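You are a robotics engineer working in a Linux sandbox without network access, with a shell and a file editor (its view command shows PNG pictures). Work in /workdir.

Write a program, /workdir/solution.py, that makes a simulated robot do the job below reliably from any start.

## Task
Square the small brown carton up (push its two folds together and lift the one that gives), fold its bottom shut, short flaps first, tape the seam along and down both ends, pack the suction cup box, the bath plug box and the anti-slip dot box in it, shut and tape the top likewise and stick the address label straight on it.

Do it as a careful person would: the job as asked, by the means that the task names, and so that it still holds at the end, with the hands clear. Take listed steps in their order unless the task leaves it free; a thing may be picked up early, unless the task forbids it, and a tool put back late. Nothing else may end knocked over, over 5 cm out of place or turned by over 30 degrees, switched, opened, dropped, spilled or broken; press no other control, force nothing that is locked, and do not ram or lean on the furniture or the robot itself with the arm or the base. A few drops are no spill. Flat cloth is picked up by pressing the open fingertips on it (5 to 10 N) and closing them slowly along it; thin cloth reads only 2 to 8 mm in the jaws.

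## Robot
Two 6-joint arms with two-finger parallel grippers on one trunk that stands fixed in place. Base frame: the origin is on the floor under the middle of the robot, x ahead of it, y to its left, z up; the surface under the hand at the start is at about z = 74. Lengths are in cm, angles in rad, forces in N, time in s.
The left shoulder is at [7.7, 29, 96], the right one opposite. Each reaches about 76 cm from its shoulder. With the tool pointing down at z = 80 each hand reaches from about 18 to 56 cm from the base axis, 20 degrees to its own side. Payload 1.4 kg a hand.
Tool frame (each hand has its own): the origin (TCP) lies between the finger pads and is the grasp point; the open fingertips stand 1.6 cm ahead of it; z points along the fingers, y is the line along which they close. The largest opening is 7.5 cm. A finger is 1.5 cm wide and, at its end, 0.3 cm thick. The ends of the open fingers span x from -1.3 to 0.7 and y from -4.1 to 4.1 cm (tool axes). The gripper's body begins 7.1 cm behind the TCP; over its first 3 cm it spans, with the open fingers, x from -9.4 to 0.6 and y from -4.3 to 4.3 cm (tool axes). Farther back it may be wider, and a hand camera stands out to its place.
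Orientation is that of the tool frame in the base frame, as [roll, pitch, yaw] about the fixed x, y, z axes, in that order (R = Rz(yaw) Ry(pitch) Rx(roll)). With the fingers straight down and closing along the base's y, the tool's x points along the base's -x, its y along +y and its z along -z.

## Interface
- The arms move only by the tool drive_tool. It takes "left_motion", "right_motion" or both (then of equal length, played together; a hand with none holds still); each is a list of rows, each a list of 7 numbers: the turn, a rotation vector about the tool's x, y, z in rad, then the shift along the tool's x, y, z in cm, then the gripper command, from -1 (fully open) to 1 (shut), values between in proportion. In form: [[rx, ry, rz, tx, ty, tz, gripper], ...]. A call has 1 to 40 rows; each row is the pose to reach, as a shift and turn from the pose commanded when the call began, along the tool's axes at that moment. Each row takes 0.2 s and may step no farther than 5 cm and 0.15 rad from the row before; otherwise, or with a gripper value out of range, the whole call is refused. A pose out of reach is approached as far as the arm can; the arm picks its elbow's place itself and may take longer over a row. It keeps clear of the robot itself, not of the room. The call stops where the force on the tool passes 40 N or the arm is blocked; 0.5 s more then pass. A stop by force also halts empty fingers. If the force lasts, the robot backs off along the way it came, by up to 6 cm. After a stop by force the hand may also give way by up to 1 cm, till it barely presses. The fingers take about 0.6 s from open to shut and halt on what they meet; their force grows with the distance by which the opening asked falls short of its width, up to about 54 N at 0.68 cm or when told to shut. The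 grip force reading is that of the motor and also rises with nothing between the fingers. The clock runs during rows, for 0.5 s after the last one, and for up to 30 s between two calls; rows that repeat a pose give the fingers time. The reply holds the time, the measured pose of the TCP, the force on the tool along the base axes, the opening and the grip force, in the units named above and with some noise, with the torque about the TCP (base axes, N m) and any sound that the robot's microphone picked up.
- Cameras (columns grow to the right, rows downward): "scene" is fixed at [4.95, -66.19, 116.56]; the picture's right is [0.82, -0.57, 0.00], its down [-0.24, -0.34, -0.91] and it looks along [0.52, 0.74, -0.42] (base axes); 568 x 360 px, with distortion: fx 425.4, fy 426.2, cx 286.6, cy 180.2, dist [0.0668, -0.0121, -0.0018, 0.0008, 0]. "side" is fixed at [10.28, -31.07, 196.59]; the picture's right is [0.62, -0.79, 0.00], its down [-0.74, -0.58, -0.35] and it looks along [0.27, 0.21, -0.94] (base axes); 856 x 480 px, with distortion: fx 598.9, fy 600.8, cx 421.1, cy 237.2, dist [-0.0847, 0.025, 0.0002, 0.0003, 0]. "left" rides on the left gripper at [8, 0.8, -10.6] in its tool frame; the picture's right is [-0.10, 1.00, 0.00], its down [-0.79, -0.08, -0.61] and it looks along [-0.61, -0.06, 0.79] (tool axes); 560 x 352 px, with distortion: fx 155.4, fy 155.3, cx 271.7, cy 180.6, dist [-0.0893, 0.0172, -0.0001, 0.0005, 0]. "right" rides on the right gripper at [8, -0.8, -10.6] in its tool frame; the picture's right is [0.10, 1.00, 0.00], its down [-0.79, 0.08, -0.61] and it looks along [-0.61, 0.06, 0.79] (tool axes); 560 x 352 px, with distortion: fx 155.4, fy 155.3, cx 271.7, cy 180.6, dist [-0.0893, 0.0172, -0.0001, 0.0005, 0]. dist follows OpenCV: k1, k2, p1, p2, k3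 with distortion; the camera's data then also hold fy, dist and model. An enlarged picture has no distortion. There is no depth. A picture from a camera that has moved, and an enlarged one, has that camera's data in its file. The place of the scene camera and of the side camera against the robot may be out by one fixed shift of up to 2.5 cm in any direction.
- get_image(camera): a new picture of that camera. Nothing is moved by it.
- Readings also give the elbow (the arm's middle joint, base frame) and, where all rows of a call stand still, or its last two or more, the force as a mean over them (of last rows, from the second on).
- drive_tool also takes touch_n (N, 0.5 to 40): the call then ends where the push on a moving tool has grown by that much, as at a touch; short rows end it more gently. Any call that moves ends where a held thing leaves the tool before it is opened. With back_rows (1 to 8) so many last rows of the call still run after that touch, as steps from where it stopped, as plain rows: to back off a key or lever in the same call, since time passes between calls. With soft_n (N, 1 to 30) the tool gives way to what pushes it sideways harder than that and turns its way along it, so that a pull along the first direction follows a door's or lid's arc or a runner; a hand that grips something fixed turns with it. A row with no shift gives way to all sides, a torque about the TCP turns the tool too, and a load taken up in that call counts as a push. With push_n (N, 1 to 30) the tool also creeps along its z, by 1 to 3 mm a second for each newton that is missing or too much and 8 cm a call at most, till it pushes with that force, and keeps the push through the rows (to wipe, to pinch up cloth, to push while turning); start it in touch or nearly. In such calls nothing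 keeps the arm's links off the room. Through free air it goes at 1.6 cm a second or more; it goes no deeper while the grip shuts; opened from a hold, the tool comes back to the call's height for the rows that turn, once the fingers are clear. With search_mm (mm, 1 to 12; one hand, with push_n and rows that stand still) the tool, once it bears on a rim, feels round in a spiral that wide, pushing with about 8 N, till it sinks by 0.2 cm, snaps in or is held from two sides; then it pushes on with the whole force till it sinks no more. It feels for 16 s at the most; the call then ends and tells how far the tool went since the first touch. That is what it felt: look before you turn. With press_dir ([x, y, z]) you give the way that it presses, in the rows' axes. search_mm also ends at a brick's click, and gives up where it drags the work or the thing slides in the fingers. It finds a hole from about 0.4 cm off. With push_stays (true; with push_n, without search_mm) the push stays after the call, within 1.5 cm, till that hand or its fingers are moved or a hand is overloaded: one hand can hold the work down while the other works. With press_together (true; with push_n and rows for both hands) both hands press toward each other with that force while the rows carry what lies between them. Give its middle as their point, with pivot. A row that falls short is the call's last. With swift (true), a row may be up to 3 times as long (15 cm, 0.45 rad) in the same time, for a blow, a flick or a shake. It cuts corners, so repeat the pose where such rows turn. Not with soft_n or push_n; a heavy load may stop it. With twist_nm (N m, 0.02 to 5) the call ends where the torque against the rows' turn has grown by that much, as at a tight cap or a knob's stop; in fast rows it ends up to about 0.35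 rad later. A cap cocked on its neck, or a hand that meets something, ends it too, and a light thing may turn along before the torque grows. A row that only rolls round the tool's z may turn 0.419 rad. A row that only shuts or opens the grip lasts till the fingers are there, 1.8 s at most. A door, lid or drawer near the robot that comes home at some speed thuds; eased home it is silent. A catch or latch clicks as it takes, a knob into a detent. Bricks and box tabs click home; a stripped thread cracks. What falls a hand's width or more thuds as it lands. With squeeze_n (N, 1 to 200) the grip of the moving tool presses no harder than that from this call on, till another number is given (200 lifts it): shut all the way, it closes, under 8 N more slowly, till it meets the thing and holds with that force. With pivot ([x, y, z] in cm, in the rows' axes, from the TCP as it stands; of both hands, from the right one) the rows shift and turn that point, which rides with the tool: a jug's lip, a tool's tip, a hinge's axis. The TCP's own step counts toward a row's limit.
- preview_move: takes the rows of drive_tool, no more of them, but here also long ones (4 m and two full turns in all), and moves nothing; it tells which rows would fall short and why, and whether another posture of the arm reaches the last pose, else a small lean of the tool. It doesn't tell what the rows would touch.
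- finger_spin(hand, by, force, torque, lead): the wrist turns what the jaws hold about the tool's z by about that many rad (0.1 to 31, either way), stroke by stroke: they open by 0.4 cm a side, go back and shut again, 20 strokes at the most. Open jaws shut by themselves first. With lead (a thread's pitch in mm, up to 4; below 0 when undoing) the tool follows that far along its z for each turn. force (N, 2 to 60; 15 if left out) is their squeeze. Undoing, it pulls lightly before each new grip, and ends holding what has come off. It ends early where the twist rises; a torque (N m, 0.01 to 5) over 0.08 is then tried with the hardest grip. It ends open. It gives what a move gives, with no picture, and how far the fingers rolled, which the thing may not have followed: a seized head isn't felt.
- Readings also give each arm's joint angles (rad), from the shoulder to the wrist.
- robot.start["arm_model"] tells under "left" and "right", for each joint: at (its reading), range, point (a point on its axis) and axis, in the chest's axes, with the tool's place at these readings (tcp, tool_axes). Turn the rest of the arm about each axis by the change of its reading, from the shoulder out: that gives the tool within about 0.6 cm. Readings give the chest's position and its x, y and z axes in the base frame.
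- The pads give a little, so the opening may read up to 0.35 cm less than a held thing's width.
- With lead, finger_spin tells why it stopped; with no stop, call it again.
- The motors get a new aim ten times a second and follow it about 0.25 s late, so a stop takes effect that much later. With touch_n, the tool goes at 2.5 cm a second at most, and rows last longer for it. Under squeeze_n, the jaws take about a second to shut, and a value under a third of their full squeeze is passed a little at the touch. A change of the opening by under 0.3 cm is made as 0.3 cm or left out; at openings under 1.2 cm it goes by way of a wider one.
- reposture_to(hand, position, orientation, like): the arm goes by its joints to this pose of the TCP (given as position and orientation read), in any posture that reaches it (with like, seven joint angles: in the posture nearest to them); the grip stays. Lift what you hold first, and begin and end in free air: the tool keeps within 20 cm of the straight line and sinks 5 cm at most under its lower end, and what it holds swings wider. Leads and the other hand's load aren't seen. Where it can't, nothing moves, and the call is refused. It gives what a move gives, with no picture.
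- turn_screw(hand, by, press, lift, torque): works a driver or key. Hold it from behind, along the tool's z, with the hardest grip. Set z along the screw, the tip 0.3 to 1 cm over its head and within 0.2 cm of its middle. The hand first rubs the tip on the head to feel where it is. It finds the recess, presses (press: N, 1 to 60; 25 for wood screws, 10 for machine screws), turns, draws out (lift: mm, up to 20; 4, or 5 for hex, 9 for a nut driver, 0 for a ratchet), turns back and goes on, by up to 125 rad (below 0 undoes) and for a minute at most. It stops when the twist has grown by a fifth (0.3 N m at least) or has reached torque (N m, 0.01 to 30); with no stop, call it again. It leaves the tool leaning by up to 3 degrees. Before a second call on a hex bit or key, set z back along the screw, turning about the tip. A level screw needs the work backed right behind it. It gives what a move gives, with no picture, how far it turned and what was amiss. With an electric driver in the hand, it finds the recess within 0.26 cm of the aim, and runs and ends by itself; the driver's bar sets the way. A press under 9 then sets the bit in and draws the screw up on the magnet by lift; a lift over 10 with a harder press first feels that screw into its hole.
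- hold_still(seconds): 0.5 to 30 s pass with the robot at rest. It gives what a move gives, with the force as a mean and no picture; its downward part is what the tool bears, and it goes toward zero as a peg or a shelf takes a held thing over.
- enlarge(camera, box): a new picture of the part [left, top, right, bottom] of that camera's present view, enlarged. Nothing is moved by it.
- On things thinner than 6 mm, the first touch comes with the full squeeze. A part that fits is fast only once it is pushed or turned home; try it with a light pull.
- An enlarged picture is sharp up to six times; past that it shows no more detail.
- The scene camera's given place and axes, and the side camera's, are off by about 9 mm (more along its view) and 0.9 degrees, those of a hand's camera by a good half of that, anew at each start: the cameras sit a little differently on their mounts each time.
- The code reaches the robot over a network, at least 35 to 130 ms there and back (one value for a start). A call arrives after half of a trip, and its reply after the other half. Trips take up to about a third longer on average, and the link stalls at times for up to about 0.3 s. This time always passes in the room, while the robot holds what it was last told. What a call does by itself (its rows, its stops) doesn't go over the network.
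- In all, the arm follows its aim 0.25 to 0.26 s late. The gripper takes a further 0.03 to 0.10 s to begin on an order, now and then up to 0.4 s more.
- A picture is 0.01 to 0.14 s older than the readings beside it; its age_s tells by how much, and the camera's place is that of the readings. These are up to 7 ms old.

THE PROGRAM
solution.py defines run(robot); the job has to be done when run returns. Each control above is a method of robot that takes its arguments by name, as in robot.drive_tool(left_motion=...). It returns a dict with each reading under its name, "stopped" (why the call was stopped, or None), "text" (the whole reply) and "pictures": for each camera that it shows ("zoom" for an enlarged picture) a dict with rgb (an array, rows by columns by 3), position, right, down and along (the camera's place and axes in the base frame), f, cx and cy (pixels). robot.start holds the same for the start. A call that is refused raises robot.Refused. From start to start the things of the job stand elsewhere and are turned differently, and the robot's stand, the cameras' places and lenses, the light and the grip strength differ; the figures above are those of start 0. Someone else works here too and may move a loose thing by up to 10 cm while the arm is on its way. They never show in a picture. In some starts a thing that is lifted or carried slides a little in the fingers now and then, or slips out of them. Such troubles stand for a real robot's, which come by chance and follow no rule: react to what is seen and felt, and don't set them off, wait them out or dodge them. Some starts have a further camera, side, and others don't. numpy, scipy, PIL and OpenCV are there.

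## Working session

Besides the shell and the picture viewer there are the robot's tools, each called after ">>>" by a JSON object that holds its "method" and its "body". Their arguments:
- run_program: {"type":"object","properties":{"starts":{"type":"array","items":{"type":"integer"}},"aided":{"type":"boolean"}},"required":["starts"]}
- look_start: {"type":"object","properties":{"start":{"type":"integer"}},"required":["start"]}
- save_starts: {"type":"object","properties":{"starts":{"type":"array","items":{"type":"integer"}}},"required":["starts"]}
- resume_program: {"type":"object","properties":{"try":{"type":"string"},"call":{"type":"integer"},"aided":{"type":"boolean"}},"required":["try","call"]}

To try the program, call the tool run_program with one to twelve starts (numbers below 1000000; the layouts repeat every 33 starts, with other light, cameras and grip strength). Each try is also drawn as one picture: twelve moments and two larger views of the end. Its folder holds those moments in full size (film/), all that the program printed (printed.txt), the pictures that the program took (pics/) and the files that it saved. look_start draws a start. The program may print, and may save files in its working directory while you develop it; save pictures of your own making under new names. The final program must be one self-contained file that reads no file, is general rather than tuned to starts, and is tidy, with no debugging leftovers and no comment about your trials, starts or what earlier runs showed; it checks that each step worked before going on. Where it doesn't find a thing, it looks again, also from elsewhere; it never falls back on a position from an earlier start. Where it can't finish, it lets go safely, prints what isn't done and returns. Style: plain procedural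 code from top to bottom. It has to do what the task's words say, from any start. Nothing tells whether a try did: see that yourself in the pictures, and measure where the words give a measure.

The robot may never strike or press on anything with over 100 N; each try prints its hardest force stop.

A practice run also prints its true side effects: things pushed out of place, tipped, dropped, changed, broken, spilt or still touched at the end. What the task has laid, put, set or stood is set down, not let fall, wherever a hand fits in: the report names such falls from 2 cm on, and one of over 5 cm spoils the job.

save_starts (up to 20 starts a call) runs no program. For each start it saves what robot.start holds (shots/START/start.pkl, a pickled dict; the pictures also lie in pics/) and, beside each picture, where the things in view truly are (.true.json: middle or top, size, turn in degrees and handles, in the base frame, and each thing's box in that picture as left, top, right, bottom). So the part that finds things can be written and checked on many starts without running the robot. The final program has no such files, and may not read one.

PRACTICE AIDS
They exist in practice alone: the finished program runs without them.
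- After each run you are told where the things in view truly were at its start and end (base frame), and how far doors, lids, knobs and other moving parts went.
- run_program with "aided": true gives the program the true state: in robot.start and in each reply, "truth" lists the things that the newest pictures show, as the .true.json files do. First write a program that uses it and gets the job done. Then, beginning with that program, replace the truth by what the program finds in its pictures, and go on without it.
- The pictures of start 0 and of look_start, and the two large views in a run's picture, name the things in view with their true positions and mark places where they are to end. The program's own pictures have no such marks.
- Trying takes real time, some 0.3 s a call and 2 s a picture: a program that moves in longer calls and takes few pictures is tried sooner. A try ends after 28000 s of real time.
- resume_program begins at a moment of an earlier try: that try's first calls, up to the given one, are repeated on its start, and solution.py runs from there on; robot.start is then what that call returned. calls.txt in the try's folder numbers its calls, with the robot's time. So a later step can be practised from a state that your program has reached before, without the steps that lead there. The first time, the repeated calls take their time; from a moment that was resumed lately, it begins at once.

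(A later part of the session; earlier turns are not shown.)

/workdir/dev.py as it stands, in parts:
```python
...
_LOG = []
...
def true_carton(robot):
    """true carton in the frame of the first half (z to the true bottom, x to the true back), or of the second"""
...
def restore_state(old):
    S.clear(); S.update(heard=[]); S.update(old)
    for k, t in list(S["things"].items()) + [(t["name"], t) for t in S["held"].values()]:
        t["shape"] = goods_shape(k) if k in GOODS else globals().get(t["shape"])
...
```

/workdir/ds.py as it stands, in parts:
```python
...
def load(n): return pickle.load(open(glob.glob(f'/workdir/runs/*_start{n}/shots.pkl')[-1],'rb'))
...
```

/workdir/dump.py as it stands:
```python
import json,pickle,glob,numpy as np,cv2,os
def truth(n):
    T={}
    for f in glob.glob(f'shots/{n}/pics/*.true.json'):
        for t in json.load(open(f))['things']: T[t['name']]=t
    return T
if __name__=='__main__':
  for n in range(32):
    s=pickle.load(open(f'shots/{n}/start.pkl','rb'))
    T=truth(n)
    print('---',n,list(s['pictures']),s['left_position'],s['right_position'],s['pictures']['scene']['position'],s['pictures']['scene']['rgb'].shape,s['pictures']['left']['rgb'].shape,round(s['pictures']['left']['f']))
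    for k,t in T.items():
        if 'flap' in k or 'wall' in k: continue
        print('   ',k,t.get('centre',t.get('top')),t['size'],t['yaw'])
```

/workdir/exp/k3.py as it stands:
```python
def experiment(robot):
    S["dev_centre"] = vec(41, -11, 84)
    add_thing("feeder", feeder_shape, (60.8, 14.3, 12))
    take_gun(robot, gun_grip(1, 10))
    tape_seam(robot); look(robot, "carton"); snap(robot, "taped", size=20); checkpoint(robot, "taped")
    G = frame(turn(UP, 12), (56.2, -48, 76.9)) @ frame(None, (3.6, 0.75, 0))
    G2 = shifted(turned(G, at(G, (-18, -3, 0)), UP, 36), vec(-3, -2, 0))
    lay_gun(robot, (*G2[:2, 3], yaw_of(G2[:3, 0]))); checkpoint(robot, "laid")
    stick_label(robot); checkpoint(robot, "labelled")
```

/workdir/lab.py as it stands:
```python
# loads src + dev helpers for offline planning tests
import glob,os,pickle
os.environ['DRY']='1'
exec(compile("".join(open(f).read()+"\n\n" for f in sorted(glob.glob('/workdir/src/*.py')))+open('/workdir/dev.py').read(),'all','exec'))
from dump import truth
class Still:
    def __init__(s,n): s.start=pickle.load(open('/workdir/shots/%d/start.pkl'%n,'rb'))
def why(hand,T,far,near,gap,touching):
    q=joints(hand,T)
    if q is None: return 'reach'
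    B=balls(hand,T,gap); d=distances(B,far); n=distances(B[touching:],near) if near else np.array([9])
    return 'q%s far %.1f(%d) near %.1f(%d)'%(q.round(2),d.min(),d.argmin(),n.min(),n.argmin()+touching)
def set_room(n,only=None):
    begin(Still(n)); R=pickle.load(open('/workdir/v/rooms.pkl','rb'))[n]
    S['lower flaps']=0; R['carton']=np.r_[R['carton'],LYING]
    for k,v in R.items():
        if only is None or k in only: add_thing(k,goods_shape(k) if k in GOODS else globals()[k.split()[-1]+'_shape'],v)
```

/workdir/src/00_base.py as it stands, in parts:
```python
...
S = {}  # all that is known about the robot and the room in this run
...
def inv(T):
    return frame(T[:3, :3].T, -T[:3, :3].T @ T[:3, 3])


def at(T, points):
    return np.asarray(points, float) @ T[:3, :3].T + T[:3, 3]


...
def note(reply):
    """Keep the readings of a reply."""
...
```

```bash
cd /workdir && cat v/plan.txt; cat dev.py | head -150
```

```text
20 STOP pack the anti-slip dot box t429 cpu 333 pinch 2 pass 4 gun 1
 !! FAILED pack the anti-slip dot box the anti-slip dot box is out of reach
21 OK t657 cpu 24 pinch 2 pass 6 gun 2
22 OK t649 cpu 25 pinch 2 pass 6 gun 2
23 STOP pack the suction cup box t368 cpu 699 pinch 3 pass 2 gun 1
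 !! FAILED pack the suction cup box the suction cup box is out of reach
24 OK t669 cpu 25 pinch 2 pass 7 gun 2
25 OK t637 cpu 36 pinch 2 pass 5 gun 2
26 OK t691 cpu 37 pinch 2 pass 7 gun 2
27 OK t661 cpu 25 pinch 2 pass 6 gun 2
28 OK t732 cpu 34 pinch 2 pass 8 gun 2
29 STOP tape the bottom t235 cpu 67 pinch 1 pass 3 gun 0
 !! FAILED tape the bottom the gun is out of reach
30 OK t673 cpu 81 pinch 2 pass 7 gun 2
31 OK t658 cpu 40 pinch 2 pass 6 gun 2

# ======== DEV HARNESS ========
import pickle, os, time, sys, traceback
np.set_printoptions(precision=2, suppress=True, linewidth=200)
_LOG = []
DRY = os.environ.get('DRY')
_REC = []
def log(*a):
    _LOG.append(" ".join(("%.2f" % x) if isinstance(x, float) else str(x) for x in a))
class Dev:
    def __init__(self, robot, n=0):
        self.r = robot; self.n = n; self.start = robot.start; self.Refused = robot.Refused
        self.truth = {t["name"].replace("small brown carton ", ""): t for t in robot.start.get("truth", [])}
        self.t = robot.start.get("time", 0)
    def __getattr__(self, name):
        f = getattr(self.r, name)
        def call(**kw):
            self.n += 1
            r = f(**kw)
            if "truth" in r:
                self.truth = {t["name"].replace("small brown carton ", ""): t for t in r["truth"]}
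            self.t = r.get("time", self.t)
            _REC.append((self.n, name, {k: v for k, v in kw.items() if "motion" not in k}, {k: v for k, v in r.items() if k != "pictures"}, {h: S["aim"][h].copy() for h in S.get("aim", {})}))
            extra = [l for l in r["text"].split("\n") if l.split(":")[0] not in ("time", "chest position", "chest axes") and not l.startswith(("left_", "right_")) and "joints allow" not in l and "stops so far" not in l]
            if name not in ("enlarge", "get_image", "preview_move") and extra:
                log("   #%d" % self.n, name, " | ".join(extra)[:260])
            return r
        return call
def state(robot, tag="", hands=HANDS):
    out = "#%d t%.0f %s" % (robot.n, robot.t, tag)
    for h in hands:
        P, A = S["pose"][h], S["aim"][h]
        out += " %s p%s e%s a%.1f F%s g%.1f" % (h[0].upper(), P[:3, 3].round(1), (P[:3, 3] - A[:3, 3]).round(1), math.degrees(apart(P, A)[1]), S["force"][h].round(0).astype(int), S["gap"][h])
    log(out)
def angles(robot):
    T = robot.truth
    g = lambda k: "%4.0f" % T[k]["now"] if k in T else "   ?"
    ins = T.get("inside", {})
    log("     wall", g("left wall"), g("right wall"), "| bot LRFB", *[g(s + " bottom flap") for s in ("left", "right", "front", "back")], "| top", *[g(s + " top flap") for s in ("left", "right", "front", "back")], "| in", ins.get("top"), ins.get("yaw"))
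def dev_project(cam, P):
    d = np.atleast_2d(P) - cam["position"]
    z = d @ cam["along"]
    return np.c_[cam["f"] * (d @ cam["right"]) / z + cam["cx"], cam["f"] * (d @ cam["down"]) / z + cam["cy"]], z
def snap(robot, tag, centre=None, size=22, cams=("scene",)):
    for c in cams:
        if c in HANDS:
            pic = robot.get_image(camera=c)["pictures"][c]
        else:
            cam = S["dev_cams"].get(c)
            if cam is None: continue
            uv, z = dev_project(cam, centre if centre is not None else S["dev_centre"])
            r = cam["f"] * size / z[0]
            H, W = cam["shape"][:2]
            box = [max(0, uv[0, 0] - r), max(0, uv[0, 1] - r * .62), min(W, uv[0, 0] + r), min(H, uv[0, 1] + r * .62)]
            try:
                pic = robot.enlarge(camera=c, box=[int(b) for b in box])["pictures"]["zoom"]
            except robot.Refused as e:
                log("snap refused", e); continue
        cv2.imwrite("s%03d_%s_%s.jpg" % (robot.n, tag, c), pic["rgb"][:, :, ::-1], [cv2.IMWRITE_JPEG_QUALITY, 92])
def checkpoint(robot, tag):
    keep = plain_state()
    pickle.dump((robot.n, keep), open("ck_%s.pkl" % tag, "wb"))
    _LOG[-1] += " ck %s call %d" % (tag, robot.n)
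def run(robot):
    t0 = time.time()
    if RESUME:
        n, old = pickle.loads(RESUME)
        restore_state(old)
        robot = Dev(robot, n)
        if not robot.truth:
            robot.preview_move(left_motion=[[0, 0, 0, 0, 0, 0, S["grip"]["left"]]])
    else:
        begin(robot)
        S["dev_cams"] = {c: dict({k: v for k, v in p.items() if k != "rgb"}, shape=p["rgb"].shape) for c, p in robot.start["pictures"].items()}
        robot = Dev(robot)
    try:
        experiment(robot)
    except Exception:
        log(traceback.format_exc()[-900:])
    log("real time %.0f s, calls %d, sim %.0f s" % (time.time() - t0, robot.n, robot.t))
    open("log.txt", "w").write("\n".join(_LOG) + "\n")
    pickle.dump(_REC, open("rec.pkl", "wb"))
def true_flat(robot):
    ins = robot.truth["inside"]
    R = turn(UP, ins["yaw"] + 90)
    p = vec(*ins["top"][:2], 74) + R[:, 0] * 4.5
    return frame(R, p)
def hzoom(robot, tag, hand, centre, size):
    pic = robot.get_image(camera=hand)["pictures"][hand]
    cam = {k: np.array(v) for k, v in pic.items() if k != "rgb"}
    uv, z = dev_project(cam, centre)
    r = cam["f"] * size / z[0]
    H, W = pic["rgb"].shape[:2]
    box = [max(0, uv[0, 0] - r), max(0, uv[0, 1] - r * .62), min(W, uv[0, 0] + r), min(H, uv[0, 1] + r * .62)]
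    pic = robot.enlarge(camera=hand, box=[int(b) for b in box])["pictures"]["zoom"]
    cv2.imwrite("s%03d_%s_%s.jpg" % (robot.n, tag, hand), pic["rgb"][:, :, ::-1], [cv2.IMWRITE_JPEG_QUALITY, 92])
def tr(robot, *names):
    for k, t in robot.truth.items():
        if any(n in k for n in names): log("     ", *[b for a, b in t.items() if a not in ("box", "size")], *(("in carton", at(inv(C), t["centre"]).round(1)) if k in GOODS and (C := true_carton(robot)[0]) is not None else ()))
def true_carton(robot):
    """true carton in the frame of the first half (z to the true bottom, x to the true back), or of the second"""
    T = robot.truth
    th = T["left wall"]["now"] if "left wall" in T else T["right wall"]["now"] if "right wall" in T else 180 - T["back wall"]["now"] if "back wall" in T else S.get("dev_theta", 90)
    S["dev_theta"] = th
    a, b, flaps = [], [], {}
    for s, name in enumerate(("back", "front", "left", "right")):
        if name + " wall" in T: a.append(wall(s, th)[0]); b.append(T[name + " wall"]["centre"])
        for e, end in ((1, "bottom"), (-1, "top")):
            t = T.get("%s %s flap" % (name, end))
            if t:
                flaps[s, e] = t["now"]; h, _, d, _, _ = flap(s, th, t["now"], e)
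                a += [h, h + d * 3.8]; b += [t["pivot"], t["centre"]]
    a, b = np.array(a), np.array(b)
    if len(a) < 4: log("true_carton: too few parts"); return None, th, flaps
    R = Rotation.align_vectors(b - b.mean(0), a - a.mean(0))[0].as_matrix()
    C = frame(R, b.mean(0) - R @ a.mean(0))
    if S.get("lower flaps"):
        return C @ frame(turn((0, 1, 0), 180)), 180 - th, {((1, 0, 2, 3)[s], -e): v for (s, e), v in flaps.items()}
    return C, th, flaps
def carton_state(robot, tag=""):
    if not robot.truth: return None, 90, {}
    C, th, fl = true_carton(robot)
    g = lambda e: " ".join("%3.0f" % fl[s, e] if (s, e) in fl else "  ?" for s in SIDES)
    low = max([abs(v - S.get("lower flaps", 0)) for (s, e), v in fl.items() if e < 0] + [0])
    log("  %s wall %.0f | %s |%s" % (tag, th, g(1), " LOW " + g(-1) if low > 6 else ""), *(() if C is None else (C[:3, 3].round(1), "yaw %.0f tip %.0f" % (yaw_of(C[:3, 1]) - 90, math.degrees(math.acos(C[2, 2]))))))
    return C, th, fl
def jmove(robot, hand, *poses, **kw):
    path, A = [], S["aim"][hand]
    for T in poses:
        if slack(hand, T) < 0: log("SLACK", hand, slack(hand, T), joints(hand, T))
        path += joint_path(hand, A, T); A = T
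    return drive(robot, {hand: path}, **kw)
def both(robot, L, R, cm=2.5, rad=0.11, **kw):
    pl, pr = [S["aim"]["left"]], [S["aim"]["right"]]
    for A, B in zip(L, R):
        n = max(len(line(pl[-1], A, cm, rad)), len(line(pr[-1], B, cm, rad)))
        pl += line(pl[-1], A, cm, rad, n); pr += line(pr[-1], B, cm, rad, n)
    return drive(robot, {"left": pl[1:], "right": pr[1:]}, **kw)
class Fixed:
    def __init__(self, *blocks): self.blocks = list(blocks)
    def __call__(self, numbers): return self.blocks
def room0():
    S["things"] = {}; S.pop("room", None)
    for name, numbers in (("suction cup box", (30.2, 14.2, -61)), ("bath plug box", (47.3, 17.1, 116)), ("anti-slip dot box", (32.8, 26.1, 164))):
        add_thing(name, goods_shape(name), numbers)
    for name, b in {"table": block(frame(None, (50, 0, 64)), (200, 200, 20)), "feeder": block(frame(turn(UP, -78), (64.1, 15, 77.7)), (12, 11.8, 7.5)), "wall": block(frame(None, (30, 59, 100)), (200, 20, 200)),
        "leaflet": block(frame(turn(UP, 3) @ turn((0, 1, 0), 27), (66.5, -14, 87)), (1, 42, 30))}.items():
        add_thing(name, Fixed(b), ())
    S.setdefault("load", {})
def true_numbers(robot, tag=""):
```

```bash
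cd /workdir && grep -n -A32 "! long" runs/068_start132/log.txt | head -60; grep -n "def flap_state" -A14 dev.py
```

```text
43:! long 1.14 (1, 50, -50) (-1, 50, 0)
44-  flap 10: 4 6 104 104 lag [0.5 0.1] F [8.1 7.2] [ 0.1 -0.4]
45-  flap 22: 9 12 104 104 lag [1.  0.3] F [10.   7.7] [ 0.2 -0.5]
46-  flap 35: 24 28 104 104 lag [0.7 0. ] F [11.5  7.8] [ 0.3 -0.4]
47-  flap 48: 26 48 104 104 lag [ 0.6 -0.2] F [12.8  7.3] [-0.  -0.8]
48-  flap 60: 26 68 104 104 lag [ 0.9 -0.7] F [14.6  5.9] [-0.2 -1. ]
49-  flap 72: 10 84 100 100 lag [-3.3 -0.9] F [7.9 4. ] [-0.8 -1.6]
50-  flap 84: 10 86 100 100 lag [-3.  -0.4] F [2.  3.2] [-0.5 -1.3]
51-  flap 94: 10 91 100 100 lag [-2.6  0. ] F [2.  3.3] [-0.1 -0.9]
52-  flap 96: 10 91 100 100 lag [-2.5  0.2] F [2.  3.7] [-0.  -0.9]
53-  pressed wall 87 |  10  91 100 100 | [ 43.1 -10.6  86.8] yaw 47 tip 1
54-#117 see carton [44.  -8.9] [48. 88. 10. 50. 99. 98. -0.] err [0.1 0.3] [ 0  0  0 -2  0 -1] s85 n290 d0.07 [70, 64, 79]
55-!! FAILED fold the long bottom flaps the long flaps do not stay half shut
56-#125 see carton [44.  -8.8] [48. 88. 10. 52. 99. 99. -0.] err [0.1 0.3] [ 0  0  0  0  0 -1] s90 n319 d0.07 [84, 62, 66, 64, 73, 85, 57, 77, 67, 32]
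57:! long 1.14 (1, 50, -50) (-1, 50, 0)
58-  flap 10: 10 52 99 99 lag [-0.7 -0.2] F [5.7 6.7] [-0.7 -0.9]
59-  flap 22: 10 52 99 99 lag [-1.3 -0.2] F [3.  6.3] [-1.8 -2.1]
60-  flap 35: 11 55 99 99 lag [-0.7 -0.3] F [2.  5.7] [-1.9 -2.1]
61-  flap 48: 13 63 99 99 lag [ 0.3 -0.3] F [2.7 5. ] [-1.4 -1.9]
62-  flap 60: 14 77 99 99 lag [ 0.7 -0.8] F [4.1 3.4] [-1.3 -1.8]
63-  flap 72: 14 86 99 99 lag [ 0.2 -0.9] F [4.6 2. ] [-1.3 -1.8]
64-  flap 84: 14 88 99 99 lag [ 0.7 -0.4] F [5.9 2. ] [-0.7 -1.4]
65-  flap 94: 11 90 99 99 lag [-1.  -0.1] F [4. 2.] [-0.4 -1.1]
66-  flap 96: 11 90 99 99 lag [-0.9  0. ] F [2.2 2.1] [-0.4 -1.1]
67-  pressed wall 87 |  11  90  99  99 | LOW   4  -8   1   ? [43.6 -9.9 86.6] yaw 47 tip 0
68-   #142 drive_tool stopped in row 5 (right hand): the held thing left the tool; the commanded pose is now the measured one
69-#147 see carton [43.5 -8.6] [48. 88. 10. 52. 93. 95.  0.] err [0.1 0.3] [ 0  0 -1 -2 -3 -2] s87 n315 d0.07 [70, 65, 82]
70-!! FAILED fold the long bottom flaps the long flaps do not stay half shut
71-#155 see carton [43.4 -8.6] [48. 88. 11. 53. 96. 97.  0.] err [0.  0.3] [0 0 0 0 0 0] s89 n323 d0.07 [84, 61, 66, 60, 68, 84, 60, 78, 67, 30]
72:! long 1.14 (1, 50, -50) (-1, 50, 0)
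73-  flap 10: 11 53 96 97 lag [-1.1 -0.3] F [4.8 6.4] [-1.  -1.1]
74-  flap 22: 11 53 96 97 lag [-1.5 -0.4] F [2.  5.6] [-2.  -2.2]
75-  flap 35: 11 56 96 97 lag [-0.4 -0.5] F [2.  4.7] [-1.8 -2. ]
76-  flap 48: 14 63 96 97 lag [ 0.3 -0.3] F [2.6 4. ] [-1.5 -1.7]
77-  flap 60: 15 76 96 97 lag [ 0.6 -0.7] F [3.9 2.6] [-1.5 -1.7]
78-  flap 72: 18 84 96 97 lag [ 1.2 -0.8] F [6.3 2. ] [-1.1 -1.5]
79-  flap 84: 13 84 96 97 lag [ 0.2 -0.1] F [6.6 2. ] [-0.8 -1.2]
80-  flap 94: 11 90 96 97 lag [-1.2 -0.1] F [4.2 2. ] [-0.5 -0.9]
81-  flap 96: 11 90 96 97 lag [-1.1  0.1] F [2.  2.2] [-0.5 -0.8]
82-  pressed wall 87 |  11  90  96  97 | LOW   6  -9   1   ? [43.  -9.5 86.6] yaw 48 tip 0
83-#176 see carton [ 41.4 -10. ] [47. 88. 10. 52. 94. 95.  0.] err [0.1 0.3] [ 0  1 -1 -2 -1 -2] s87 n341 d0.06 [69, 69, 82]
84-!! FAILED fold the long bottom flaps the long flaps do not stay half shut
85-#184 see carton [ 41.3 -10. ] [47. 88. 10. 53. 96. 96.  0.] err [0.  0.3] [ 0  0  0 -1  0  0] s90 n377 d0.06 [85, 65, 70, 71, 74, 84, 66, 78, 69, 32]
86:! long 1.14 (1, 50, -50) (-1, 50, 0)
87-  flap 10: 11 53 96 96 lag [-1.  -0.2] F [5.  6.6] [-0.9 -1.1]
88-  flap 22: 11 53 96 96 lag [-1.4 -0.3] F [2.1 6.1] [-2.  -2.1]
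89-  flap 35: 11 55 96 96 lag [-0.4 -0.3] F [2.  5.5] [-1.9 -2.1]
90-  flap 48: 13 68 96 96 lag [ 0.4 -0.6] F [2.8 4.3] [-1.7 -1.8]
91-  flap 60: 17 78 96 96 lag [ 1.1 -0.8] F [5.  2.6] [-1.5 -1.7]
92-  flap 72: 18 84 96 96 lag [ 0.7 -0.8] F [6.4 2. ] [-1.2 -1.4]
93-  flap 84: 11 90 96 96 lag [-0.2 -0.7] F [6.1 2. ] [-1.  -1.3]
94-  flap 94: 11 90 96 96 lag [-0.3 -0.1] F [5.5 2. ] [-0.6 -0.9]
95-  flap 96: 11 90 96 96 lag [-0.2  0. ] F [5.1 2.1] [-0.5 -0.8]
96-  pressed wall 87 |  11  90  96  96 | LOW   9 -11   1   ? [ 40.9 -10.9  86.5] yaw 47 tip 0
97-#205 see carton [ 39.3 -11.1] [49. 88. 10. 52. 94. 95.  0.] err [0.1 0.3] [ 0  0 -1 -2 -2 -2] s90 n361 d0.06 [72, 63, 85]
98-!! FAILED fold the long bottom flaps the long flaps do not stay half shut
99-#213 see carton [ 39.3 -11.1] [49. 89. 11. 54. 96. 96.  0.] err [0.  0.3] [ 0  1  0  0  0 -1] s89 n378 d0.07 [84, 62, 71, 68, 73, 83, 68, 77, 69, 29]
100-LEFT ['fold the long bottom flaps']
101-real time 1005 s, calls 213, sim 469 s
220:def flap_state(robot, angle, lags, forces):
221-    if not robot.truth: return
222-    C, th, fl = true_carton(robot)
223-    log("  flap %d:" % angle, *["%.0f" % fl.get((s, 1), -99) for s in SIDES], "lag", np.round(list(lags.values()), 1), "F", np.round(list(forces.values()), 1), *(() if C is None else ((C - carton()[0])[:2, 3].round(1),)))
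```

```bash
cd /workdir && sed -n 150,400p dev.py; cat k3.py
```

```text
def true_numbers(robot, tag=""):
    C, th, fl = carton_state(robot, tag)
    if C is None: return None
    old = numbers_of("carton"); R = C[:3, :3] @ turn((0, 1, 0), old[8]).T
    if R[2, 2] < 0.95: log("!! posture is off", R[2, 2]); return None
    return vec(C[0, 3], C[1, 3], yaw_of(R[:, 0]), th, *[fl.get((s, 1), old[4 + s]) for s in SIDES], old[8])
def see_carton(robot, tag=""):
    n = true_numbers(robot, tag)
    if n is not None and not (DRY and "carton" in S["things"]):
        if "carton" in S["things"]: _LOG[-1] += " off %s" % (numbers_of("carton") - n)[:3].round(1)
        add_thing("carton", carton_shape, n)
def skew0():
    set_skew("left", skew_for("left", [0.4, 0.6, -0.6, -4.0, -1.3, 1.3], vec(0, -0.4, -0.1)))
    set_skew("right", skew_for("right", [0.1, 0, 1.0, -0.2, -0.8, -0.5], vec(0, -0.3, -0.2)))
def gun_state(robot, key):
    B = S["B"]; G = inv(B) @ S["pose"]["right"] @ inv(S["held"]["right"]["grip"])
    t = robot.truth.get("blue tape gun", {}); c = at(B @ G, (-3.6, -0.75, 2.9)); i = robot.truth.get("inside", {})
    log("#%d" % robot.n, "roll", np.round(key, 1), "->", at(G, ROLLER).round(1), "%.0f" % math.degrees(math.atan2(G[0, 0], -G[2, 0])), *(("gun", (B[:3, :3].T @ (vec(*t["centre"]) - c)).round(1)) if t else ()), *(("box", at(inv(B), i["top"])[:2].round(1)) if i else ()))
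def boxes_state(robot):
    C = true_carton(robot)[0] if robot.truth else None
    if C is not None: log("  boxes", *["%s %s %.0f" % (k[:4], at(inv(C), t["centre"]).round(1), wrap(t["yaw"] - yaw_of(C[:3, 1]), 180)) for k, t in robot.truth.items() if k in GOODS and k not in S["things"]])


def true_look(robot, *names):
    if "carton" in names: see_carton(robot)
    for k in names:
        if k in GOODS and k in robot.truth and not DRY: t = robot.truth[k]; log("      believed - true", numbers_of(k) - (*t["centre"][:2], t["yaw"])); numbers_of(k)[:] = *t["centre"][:2], t["yaw"]
def look_from(robot, hand, target, side, dist=22):
    best = None
    for R in leanings(75, range(0, 360, 20)):
        v = R @ vec(-0.61, 0, 0.79)
        for d in (dist, dist + 6):
            T = frame(R, target + unit(side) * d - R @ vec(8, 0, -10.6)); w = -v @ unit(side)
            if w > 0.85 and (best is None or w > best[0]) and margin(hand, T, room(), None, 7.5) > 2 and between(balls(hand, T), standing(other(hand))) > 3: best = w, T
    travel(robot, hand, best[1])
def begin_step(robot, title):
    S["step"] = [s[0] for s in steps()].index(title)
    if "carton" in S["things"]: S["dev_centre"] = carton()[0][:3, 3]
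    log("! ====", S["step"], title, "t%.0f" % robot.t)
    if not DRY: checkpoint(robot, "s%d" % S["step"])
def true_place(robot, name):
    T = robot.truth
    if name == "carton": return true_numbers(robot)
    if name in GOODS and name in T: return vec(*T[name]["centre"][:2], T[name]["yaw"])
    if name == "gun" and "blue tape gun" in T: t = T["blue tape gun"]; return vec(*at(on_table((*t["centre"][:2], t["yaw"])), (3.6, .75, 0))[:2], t["yaw"])
    if name == "feeder" and "address label" in T: t = T["address label"]; return vec(*t["centre"][:2], t["yaw"] + 90)
def plain_state():
    strip = lambda k, t: dict(t, shape=None if k in GOODS or k == "in hand" else t["shape"].__name__)
    return dict(S, views={}, things={k: strip(k, t) for k, t in S["things"].items()}, held={h: strip(t["name"], t) for h, t in S["held"].items()})
def restore_state(old):
    S.clear(); S.update(heard=[]); S.update(old)
    for k, t in list(S["things"].items()) + [(t["name"], t) for t in S["held"].values()]:
        t["shape"] = goods_shape(k) if k in GOODS else globals().get(t["shape"])
_PICS = []
def keep_look(robot, name, views, before=None, found=()):
    for k in ([name] if name != "survey" else ("carton", "gun", "feeder", *GOODS)):
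        t = S["things"][k]; n = len(_LOG); true = true_place(robot, k) if robot.truth else None
        if k == "carton" and true is not None: del _LOG[n:]
        d = None if true is None else t["numbers"] - true
        if d is not None: d[2] = wrap(d[2], 180)
        moved = isinstance(before, dict) and np.abs((t["numbers"] - before["numbers"])[:8] / vec(1, 1, 4, 4, 8, 8, 8, 8)[:len(t["numbers"])]).max() > 1
        if moved or not isinstance(before, dict) or not well_seen(k) or len(found) > 1 or (d is not None and np.abs(d[:8] / vec(.8, .8, 3, 4, 10, 10, 16, 16)[:len(d)]).max() > 1):
            log("#%d see" % robot.n, k[:7], t["numbers"][:2].round(1), t["numbers"][2:].round(1 if k == "in hand" else 0), *(() if d is None else ("err", d[:2].round(1), d[2:8].round().astype(int))), "s%.0f n%d d%.2f" % (100 * t["share"], t["count"], t["doubt"][:2].max()), *([[int(100 * quality(f)) for f in found]] * (len(found) > 1)))
    if not DRY:
        pickle.dump((name, plain_state(), before if isinstance(before, (str, type(None))) else before["numbers"], [v["dev"] for v in views], robot.truth), open("look_%03d_%s.pkl" % (robot.n, name[:4]), "wb"))


_make_view = make_view
def make_view(camera, picture):
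    return dict(_make_view(camera, picture), dev=(camera, dict(picture, rgb=cv2.imencode(".jpg", picture["rgb"], [1, 97, cv2.IMWRITE_JPEG_SAMPLING_FACTOR, cv2.IMWRITE_JPEG_SAMPLING_FACTOR_444])[1]), {k: dict(S[k]) for k in ("read", "pose", "gap", "load", "skew")}))
def flap_state(robot, angle, lags, forces):
    if not robot.truth: return
    C, th, fl = true_carton(robot)
    log("  flap %d:" % angle, *["%.0f" % fl.get((s, 1), -99) for s in SIDES], "lag", np.round(list(lags.values()), 1), "F", np.round(list(forces.values()), 1), *(() if C is None else ((C - carton()[0])[:2, 3].round(1),)))
exec(open('/workdir/lab.py').read())
import glob
d=glob.glob('/workdir/runs/%03d_start%s'%(int(sys.argv[1].split('/')[0]),sys.argv[1].split('/')[1]))[0]
n,old=pickle.load(open(d+'/ck_%s.pkl'%sys.argv[2],'rb')); restore_state(old); a,b=map(int,sys.argv[3].split('-')); h=sys.argv[4]
for n,name,kw,r,aim in pickle.load(open(d+'/rec.pkl','rb')):
    if a<=n<=b and 'truth' in r:
        note(r); R=type('R',(),{})(); R.truth={t["name"].replace("small brown carton ", ""): t for t in r["truth"]}; _LOG.clear(); C,th,fl=true_carton(R)
        if C is None: continue
        print(n,name[:5],'aim',at(inv(C),aim[h][:3,3]).round(1),'pose',at(inv(C),S['pose'][h][:3,3]).round(1),'F',(C[:3,:3].T@S['force'][h]).round(),'g',S['gap'][h],'C',C[:3,3].round(1),[round(fl.get((s,-1),0)) for s in SIDES],*['%s %s'%(k[:4],at(inv(C),t['centre']).round(1)) for k,t in R.truth.items() if k in GOODS and np.abs(at(inv(C),t['centre'])[:2]).max()<9])
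```

```bash
cd /workdir && sed -n '/^def palm_pose/,$p' old/src_ctx10/40_fold.py; for s in 135 139 142 145; do echo == $s; grep -A12 "! long" runs/068_start$s/log.txt | head -13; done; grep -A13 "! long" runs/068_start135/log.txt | sed -n 15,32p
```

```text
def palm_pose(C, theta, side, hold, inward, height):
    """The open hand leans away from a flap: its upper fingertip folds the flap, its lower one comes to rest on the wall."""
    sign, splay, lean = hold
    hinge, axis, _, normal, _ = flap(side, theta, 0)
    axis, normal = C[:3, :3] @ axis, C[:3, :3] @ normal
    y = sign * (normal * cos(splay) - UP * sin(splay))
    z = -(UP * cos(splay) + normal * sin(splay)) * cos(lean) + axis * sin(lean)
    finger = vec(0, -sign * (palm_gap(splay) + 0.3) / 2, 1.6)
    return tool(at(C, hinge) + normal * (CARD / 2 + 0.2 - inward) + UP * height, z, cross(y, z), finger), finger, normal


def palm_gap(splay):
    return min(7.5, PALM_REACH / cos(splay) - 0.3)


def plan_long_flaps(C, theta):
    """The hold of each hand with the most room to spare, and that room."""
    who, far = sides_for(C, theta, (FAR, NEAR)), fixtures()
    stages = ((-2.5, PALM_HEIGHT, 0), (PALM_REACH, PALM_HEIGHT, 45), (PALM_REACH, 0, 90))
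    near = [packed(carton_blocks(C, theta, (a, a, 90, 90))) for _, _, a in stages]
    found = {}
    for hand, side in who.items():
        options = []
        for hold in [(sign, splay, lean) for sign in (1, -1) for splay in (30, 35, 40, 45, 50) for lean in range(-60, 61, 10)]:
            spare = min(margin(hand, palm_pose(C, theta, side, hold, inward, height)[0], far, blocks, palm_gap(hold[1]), TIPS)
                        for (inward, height, _), blocks in zip(stages, near))
            if spare > -1:
                T, finger, _ = palm_pose(C, theta, side, hold, PALM_REACH, 0)
                spare = min(spare, margin(hand, bearing(hand, T, -UP * 10, finger), far, None, 7.5) - 0.5)
            options.append((min(spare, 1.5) - abs(hold[2]) / 150 + (hold[1] - 50) / 30, hold))
        found[hand] = max(options)
    return min(worth for worth, _ in found.values()), {hand: hold for hand, (_, hold) in found.items()}


def fold_long_flaps(robot):
    """Crease both long flaps shut; they spring half open again."""
    who = sides_for(*carton(), (FAR, NEAR))
    worth, holds = plan_long_flaps(*carton())
    log("! long", float(worth), *holds.values())  #DEV

    def pose(hand, inward, height):
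        return palm_pose(*carton(), who[hand], holds[hand], inward, height)

    def push(inward, height, squeeze, down):
        goals = {hand: pose(hand, inward, height) for hand in HANDS}
        move_both(robot, *[[bearing(hand, T, -normal * squeeze - UP * down, finger)] for hand, (T, finger, normal) in goals.items()], cm=1.0)
        lags = [at(S["pose"][hand], finger) - at(T, finger) for hand, (T, finger, _) in goals.items()]
        height in (4.6, 5.0, 2.5) or carton_state(robot, "push %s %d" % (height, squeeze))  #DEV
        return sum(lag @ normal for lag, (_, _, normal) in zip(lags, goals.values()))

    travel_both(robot, {hand: pose(hand, -2.5, PALM_HEIGHT)[0] for hand in HANDS}, {hand: gap_command(palm_gap(holds[hand][1])) for hand in HANDS})
    confirm(robot, "carton")
    push(-0.3, PALM_HEIGHT + 0.4, 0, 0)
    push(2, PALM_HEIGHT, 6, 0)
    for squeeze in (8, 10, 12, 14):
        if push(PALM_REACH, PALM_HEIGHT - 0.2, squeeze, 2.5) < 1.2:
            break
    push(PALM_REACH, 2.5, 4, 7)
    push(PALM_REACH, 0, 2, 10)
    wait(robot, 3)
    move_both(robot, *[[pose(hand, *step)[0] for step in ((PALM_REACH - 0.5, 0), (3.5, 4), (0, 6))] for hand in HANDS], cm=1.0)
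    numbers_of("carton")[LONG_FLAPS] = 50
    look(robot, "carton", [carton_but(LONG_FLAPS, angles) for angles in ((45, 10), (10, 45))])
    if numbers_of("carton")[LONG_FLAPS].min() < 33:
        raise Failed("the long flaps do not stay half shut")
== 135
! long 1.14 (1, 50, -50) (-1, 50, 0)
  flap 10: 4 5 102 103 lag [0.6 0.1] F [8.1 7.2] [ 0.2 -0.2]
  flap 22: 10 13 102 103 lag [1.  0.2] F [10.1  7.5] [ 0.3 -0.2]
  flap 35: 24 28 102 103 lag [ 0.8 -0. ] F [11.7  7.4] [ 0.3 -0.1]
  flap 48: 55 44 102 103 lag [-0.5 -0.1] F [10.7  7.2] [ 0.3 -0.2]
  flap 60: 72 59 102 103 lag [-0.8 -0.4] F [9.  6.4] [ 0.3 -0.2]
  flap 72: 78 71 102 103 lag [-0.4 -0.3] F [8.2 5.7] [ 0.4 -0.1]
  flap 84: 91 84 102 103 lag [-0.6 -0.4] F [7.1 5. ] [ 0.4 -0. ]
  flap 94: 91 91 102 102 lag [-0. -0.] F [7. 5.] [0.6 0.1]
  flap 96: 91 91 102 102 lag [0.1 0.1] F [7.2 5.3] [0.6 0.1]
  pressed wall 87 |  91  91 102 102 | [42.8 -5.6 86.6] yaw 40 tip 0
#147 see carton [42.4 -5.7] [ 40.  88.  53.  51. 104.  95.  -0.] err [-0.1  0.1] [ 0  0  1 -1  2 -7] s85 n248 d0.07 [78, 70, 64]
! ==== 4 tape the bottom t301 ck s4 call 147
== 139
! long 1.14 (1, 50, -50) (-1, 50, 0)
#102 see carton [39.8 -5. ] [ 45.  88.  -0.  -4. 101. 100.   0.] err [0.  0.2] [-1  1  1 -2 -4 -4] s91 n329 d0.10
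  flap 10: 4 5 104 104 lag [0.5 0.2] F [8.  7.3] [ 0.1 -0.3]
  flap 22: 10 12 104 104 lag [0.9 0.2] F [9.8 7.7] [ 0.2 -0.3]
  flap 35: 29 13 104 104 lag [ 0.8 -0.1] F [11.4  7.6] [ 0.6 -0. ]
  flap 48: 67 7 104 104 lag [-0.6 -0.8] F [10.2  5.9] [1.6 0.8]
  flap 60: 73 2 103 102 lag [-0.2 -1.7] F [9.8 2.6] [1.7 1. ]
  flap 72: 81 2 103 102 lag [-0.1 -1.5] F [9.5 2. ] [2.2 1.5]
  flap 84: 91 2 102 101 lag [-0.5 -1.1] F [8.6 2. ] [2.9 1.9]
  flap 94: 91 2 102 101 lag [-0.3 -0.5] F [8.1 2. ] [3.2 2. ]
  flap 96: 91 2 102 101 lag [-0.2 -0.4] F [7.7 2. ] [3.3 2.1]
  pressed wall 87 |  91   2 102 101 | LOW  19  -2   0   ? [43.1 -2.9 86.4] yaw 41 tip 2
   #113 drive_tool stopped in row 11 (left hand): the held thing left the tool; the commanded pose is now the measured one
== 142
! long 1.30 (1, 50, -30) (-1, 50, 0)
#119 see carton [41.7 -7.4] [ 46.  88.  -1.  -2.  85. 107.   0.] err [-0.  -0.2] [ -1   1   0   0 -22  -1] s90 n349 d0.07
  flap 10: 4 6 107 107 lag [ 0.4 -0. ] F [7.7 7. ] [0.  0.1]
  flap 22: 9 13 107 107 lag [0.8 0.2] F [9.4 7.3] [0.1 0.2]
  flap 35: 16 28 107 107 lag [ 1.1 -0. ] F [11.6  7.3] [0.1 0.2]
  flap 48: 13 50 107 107 lag [ 0.5 -0.3] F [12.7  6.8] [-0.4 -0.3]
  flap 60: 4 72 105 105 lag [-0.9 -0.8] F [10.9  5.2] [-0.7 -0.6]
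  flap 72: 4 82 105 105 lag [-0.8 -0.9] F [9.3 3.3] [-0.9 -0.8]
  flap 84: 4 86 105 105 lag [-0.6 -0.4] F [8.1 2.6] [-0.7 -0.6]
  flap 94: 4 85 105 105 lag [-0.5  0.4] F [7.2 3.4] [-0.3 -0.2]
  flap 96: 4 91 105 105 lag [-0.3  0. ] F [6.5 3.5] [-0.3 -0.3]
  pressed wall 87 |   4  91 105 105 | [41.4 -7.6 86.6] yaw 46 tip 0
#134 see carton [42.2 -6.8] [ 46.  88.   4.  51.  91. 103.   0.] err [-0.  -0.2] [  0   1   0  -1 -12   0] s89 n350 d0.06 [74, 70, 83]
== 145
! long 1.14 (1, 50, -50) (-1, 50, 0)
  flap 10: -2 7 106 106 lag [ 0.7 -0. ] F [8.5 7. ] [-0.1 -0.2]
  flap 22: 14 12 106 106 lag [0.7 0.1] F [9.9 7.3] [ 0.1 -0. ]
  flap 35: 29 21 106 106 lag [0.7 0. ] F [11.2  7.3] [0.3 0.1]
  flap 48: 52 38 106 105 lag [ 0.  -0.4] F [11.2  6.6] [0.4 0.2]
  flap 60: 73 45 105 104 lag [-0.6 -0.3] F [10.  6.] [0.8 0.6]
  flap 72: 78 55 101 101 lag [-0.1 -0.1] F [9.7 5.7] [1.1 0.8]
  flap 84: 91 67 100 100 lag [-0.5  0.2] F [8.7 6.1] [1.2 1. ]
  flap 94: 91 78 100 100 lag [0.1 0.4] F [8.9 7. ] [1.2 1. ]
  flap 96: 91 88 100 100 lag [0.2 0. ] F [9.3 7. ] [1.2 0.9]
  pressed wall 87 |  91  89 100 100 | LOW  11  -3  -0   ? [41.8 -6.4 86.6] yaw 44 tip 0
   #132 drive_tool stopped in row 5 (left hand): the held thing left the tool; the commanded pose is now the measured one
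#137 see carton [41. -7.] [ 44.  87.  52.  48.  99. 103.  -0.] err [-0.1 -0.1] [ 0  0  0 -1  0  5] s86 n302 d0.07 [80, 73, 66]
--
! long 0.70 (1, 30, -20) (-1, 45, 0)
  flap 10: 3 3 88 81 lag [0.2 0.3] F [7.4 7.6] [ 0.2 -0.3]
  flap 22: 10 8 88 82 lag [0.7 0.5] F [8.7 8.5] [ 0.3 -0.1]
  flap 35: 16 19 88 82 lag [1.2 0.3] F [11.1  9.2] [ 0.4 -0. ]
  flap 48: 26 19 88 83 lag [ 1.3 -0.1] F [13.8  8.9] [0.5 0. ]
  flap 60: 90 13 90 90 lag [-1.5 -0.6] F [10.7  7.7] [1.2 1.3]
  flap 72: 90 6 90 90 lag [-0.9 -1.3] F [8.9 5. ] [1.4 1.6]
  flap 84: 90 6 90 90 lag [-0.4 -0.9] F [8.1 3.2] [1.6 1.8]
  flap 94: 90 6 90 90 lag [-0.1 -0.5] F [7.8 2.3] [2.  2.2]
  flap 96: 90 6 90 90 lag [-0.1 -0.3] F [7.7 2. ] [2.  2.2]
  pressed wall 91 |  90   6  90  90 | [43.  -8.  79.2] yaw 53 tip 0
#533 see carton [42.7 -8.2] [52. 92. 53.  6. 88. 84. -0.] err [-0.2  0.3] [ 0  1  1 -1 -1 -3] s92 n261 d0.09 [64, 85, 63]
!! FAILED fold the long top flaps the long flaps do not stay half shut
#541 see carton [42.6 -8.3] [52. 92. 55.  7. 89. 87. -0.] err [-0.3  0.2] [0 1 2 0 1 0] s95 n263 d0.09 [88, 67, 70, 71, 71, 53, 88, 62, 62, 30]
! long 0.50 (1, 30, -30) (-1, 40, 0)
  flap 10: 52 7 88 87 lag [-1.  -0.1] F [5.  6.8] [ 0.3 -0.2]
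  flap 22: 52 7 88 87 lag [-1.6 -0.1] F [2.  6.6] [0.9 0.5]
```

```bash
cd /workdir && cat > k10.py <<'E'
exec(open('/workdir/lab.py').read())
import glob
d=glob.glob('/workdir/runs/%03d_start%s'%(int(sys.argv[1].split('/')[0]),sys.argv[1].split('/')[1]))[0]
n,old=pickle.load(open(d+'/ck_%s.pkl'%sys.argv[2],'rb')); restore_state(old); a,b=map(int,sys.argv[3].split('-')); h=sys.argv[4]
for n,name,kw,r,aim in pickle.load(open(d+'/rec.pkl','rb')):
    if a<=n<=b and 'truth' in r and name=='drive_tool':
        note(r); R=type('R',(),{})(); R.truth={t["name"].replace("small brown carton ", ""): t for t in r["truth"]}; _LOG.clear(); C,th,fl=true_carton(R)
        if C is None: continue
        g=S['gap'][h]/2+.15
        print(n,'tips',*[at(inv(C)@S['pose'][h],(0,s*g,1.6)).round(1) for s in (1,-1)],'F',(C[:3,:3].T@S['force'][h]).round(),[round(fl.get((s,1),0)) for s in SIDES])
E
python k10.py 68/132 s3 100-114 left; ls runs/068_start132 | head -40
```

```text
103 tips [13.   0.4  3.4] [8.  0.2 9.4] F [ 5. -2.  2.] [4, 6, 104, 104]
104 tips [12.6  0.5  3.4] [7.5 0.2 9.3] F [7. 0. 3.] [9, 12, 104, 104]
105 tips [11.4  0.5  3. ] [6.4 0.3 8.9] F [ 9. -1.  5.] [24, 28, 104, 104]
106 tips [11.9  0.1  1.9] [ 6.7 -0.3  7.7] F [10.  3.  7.] [26, 48, 104, 104]
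107 tips [12.1 -0.1  1.7] [ 6.8 -0.4  7.5] F [ 9.  3. 11.] [26, 68, 104, 104]
108 tips [13.5  1.2 -3.1] [ 8.1 -0.   2.4] F [8. 0. 7.] [10, 84, 100, 100]
109 tips [13.5  1.1 -3.1] [ 8.2 -0.2  2.4] F [7. 3. 3.] [10, 86, 100, 100]
110 tips [13.3  1.  -3.1] [ 8.1 -0.2  2.5] F [ 6.  4. -1.] [10, 91, 100, 100]
111 tips [13.3  1.  -3.1] [ 8.1 -0.2  2.5] F [8. 3. 1.] [10, 91, 100, 100]
113 tips [12.8  0.4  3.9] [7.8 0.2 9.9] F [-1.  3. -0.] [10, 52, 99, 99]
calls.txt
ck_s0.pkl
ck_s1.pkl
ck_s2.pkl
ck_s3.pkl
film
film.png
log.txt
look_023_surv.pkl
look_026_cart.pkl
look_032_cart.pkl
look_043_cart.pkl
look_055_cart.pkl
look_060_cart.pkl
look_069_cart.pkl
look_074_cart.pkl
look_080_cart.pkl
look_096_cart.pkl
look_102_cart.pkl
look_117_cart.pkl
look_125_cart.pkl
look_131_cart.pkl
look_147_cart.pkl
look_155_cart.pkl
look_161_cart.pkl
look_176_cart.pkl
look_184_cart.pkl
look_190_cart.pkl
look_205_cart.pkl
look_213_cart.pkl
pics
printed.txt
rec.pkl
solution.py
```

```bash
cd /workdir && for s in 132 135 139 142 145; do echo == $s; grep -A12 "! short" runs/068_start$s/log.txt | grep -E "flap|short" | cut -c1-90; done
```

```text
== 132
! short 1.01 (-3.5, -1, 12, 0, 0) (-3.5, -1, 12, 30, 10)
  flap 15: 1 0 12 9 lag [0.3 0.3] F [6.6 6.5] [-0. -0.]
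  flap 30: 0 -1 28 21 lag [0.2 0.5] F [7.  7.4] [0.1 0.1]
  flap 45: -2 -3 43 39 lag [0.1 0.3] F [7.3 8. ] [0.  0.1]
  flap 60: -2 -2 64 63 lag [-0.6 -0.5] F [6.1 6.9] [-0.3  0.3]
  flap 75: -2 -2 79 80 lag [-0.6 -0.6] F [4.9 5.7] [-0.4  0.3]
  flap 90: -2 -2 90 94 lag [-0.2 -0.5] F [4.4 4.8] [-0.5  0.3]
  flap 110: -2 -2 115 112 lag [-0.9 -0.1] F [2.5 4.5] [-0.5  0.3]
  flap 130: -2 -2 130 140 lag [-0.4 -0.8] F [2.  2.9] [-0.5  0.3]
! ==== 3 fold the long bottom flaps t214 ck s3 call 96
== 135
! short 1.09 (-3.5, -1, 12, 0, 0) (-3.5, -1, 12, 20, 5)
  flap 15: 1 1 13 9 lag [0.  0.2] F [6.1 6.3] [ 0.1 -0.1]
  flap 30: 1 1 26 27 lag [ 0.2 -0.1] F [6.5 6.2] [ 0.2 -0. ]
  flap 45: -1 -1 43 42 lag [-0.  0.] F [6.4 6.2] [ 0.2 -0.1]
  flap 60: -2 -2 58 59 lag [-0.2 -0.1] F [6.1 5.9] [0.3 0. ]
  flap 75: -2 -2 73 73 lag [-0.1  0. ] F [5.8 6. ] [0.2 0.1]
  flap 90: -2 -2 93 94 lag [-0.7 -0.4] F [4.4 5.2] [0.  0.2]
  flap 110: -2 -2 110 115 lag [-0.4 -0.5] F [3.6 4.2] [0.  0.1]
  flap 130: -2 -2 134 135 lag [-0.7 -0.5] F [2.2 3.3] [-0.   0.1]
! ==== 3 fold the long bottom flaps t265 ck s3 call 126
! short 1.36 (-3.5, -1, 0, 0, 0) (-3.5, -1, 0, 10, 0)
  flap 15: -2 1 10 11 lag [ 0.3 -0.1] F [6.6 5.8] [ 0.  -0.2]
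  flap 30: -2 1 29 26 lag [-0.1 -0.1] F [6.4 5.6] [ 0.  -0.2]
  flap 45: -2 1 42 46 lag [ 0.1 -0.4] F [6.5 4.9] [ 0.  -0.2]
  flap 60: -2 1 62 61 lag [-0.4 -0.4] F [5.7 4. ] [ 0.  -0.2]
  flap 75: -2 1 77 80 lag [-0.4 -0.6] F [4.8 2.8] [ 0.  -0.2]
  flap 90: -2 1 91 94 lag [-0.4 -0.5] F [4. 2.] [ 0.  -0.2]
  flap 110: -99 1 109 110 lag [-0.2 -0.1] F [3.7 2. ] [ 0.  -0.2]
  flap 130: -99 1 134 133 lag [-0.8 -0.3] F [2.2 2. ] [ 0.  -0.2]
! ==== 10 fold the long top flaps t948 ck s10 call 511
== 139
! short 1.12 (-3.5, -1, 12, 0, 0) (-3.5, -1, 0, 20, 0)
  flap 15: 1 1 13 10 lag [-0.   0.1] F [6.  6.3] [0.1 0. ]
  flap 30: -0 -1 27 24 lag [0.  0.2] F [6.  6.6] [0.1 0.1]
  flap 45: -2 -3 40 38 lag [0.2 0.3] F [6.4 7.1] [0.1 0.2]
  flap 60: -3 -3 59 56 lag [-0.1 -0.1] F [6.1 6.9] [-0.2  0.3]
  flap 75: -2 -2 77 77 lag [-0.5 -0.6] F [5.1 5.6] [-0.3  0.4]
  flap 90: -2 -2 90 91 lag [-0.5 -0.5] F [4.2 4.7] [-0.4  0.4]
  flap 110: -2 -2 109 110 lag [-0.4 -0.3] F [3.4 4.1] [-0.4  0.4]
  flap 130: -2 -2 132 130 lag [-0.6 -0.2] F [2.1 3.8] [-0.4  0.4]
== 142
! short 1.02 (-3.5, -1, 12, 0, 0) (-3.5, -1, 12, 30, 10)
  flap 15: 1 0 12 9 lag [0.1 0.3] F [6.1 6.6] [0.2 0.2]
  flap 30: -0 -1 27 23 lag [0.1 0.3] F [6.3 7.3] [0.3 0.3]
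  flap 45: -3 -3 42 40 lag [0.2 0.2] F [6.7 7.8] [0.3 0.3]
  flap 60: -4 -4 58 56 lag [ 0.1 -0. ] F [6.8 7.7] [0.1 0.4]
  flap 75: -2 -2 81 80 lag [-0.6 -0.7] F [5.6 6.3] [-0.2  0.6]
  flap 90: -2 -2 94 95 lag [-0.5 -0.6] F [4.5 5. ] [-0.2  0.6]
  flap 110: -2 -2 115 113 lag [-0.7 -0.5] F [3.1 4. ] [-0.2  0.6]
  flap 130: -2 -2 135 132 lag [-0.5 -0.4] F [2.1 3.3] [-0.2  0.6]
== 145
! short 1.05 (-3.5, -1, 12, 0, 0) (-3.5, -1, 12, 20, 5)
  flap 15: -7 0 12 9 lag [-0.   0.2] F [5.9 6.5] [0.3 0.2]
  flap 30: -7 -3 24 24 lag [0.2 0.2] F [6.3 6.9] [0.4 0.1]
  flap 45: -9 -7 36 42 lag [ 0.5 -0. ] F [7.3 6.9] [0.4 0.1]
  flap 60: -12 -9 54 60 lag [ 0.5 -0.3] F [8.3 6.2] [0.  0.4]
  flap 75: -11 -3 78 76 lag [-0.4 -0.5] F [7.5 5.2] [-0.6  1. ]
  flap 90: -11 -2 106 88 lag [-1.6 -0.1] F [4.3 5. ] [-0.6  1. ]
  flap 110: -11 -2 117 111 lag [-0.8 -0.2] F [2.7 4.6] [-0.6  1. ]
  flap 130: -11 -2 133 136 lag [-0.4 -0.5] F [2.  3.6] [-0.6  1. ]
```

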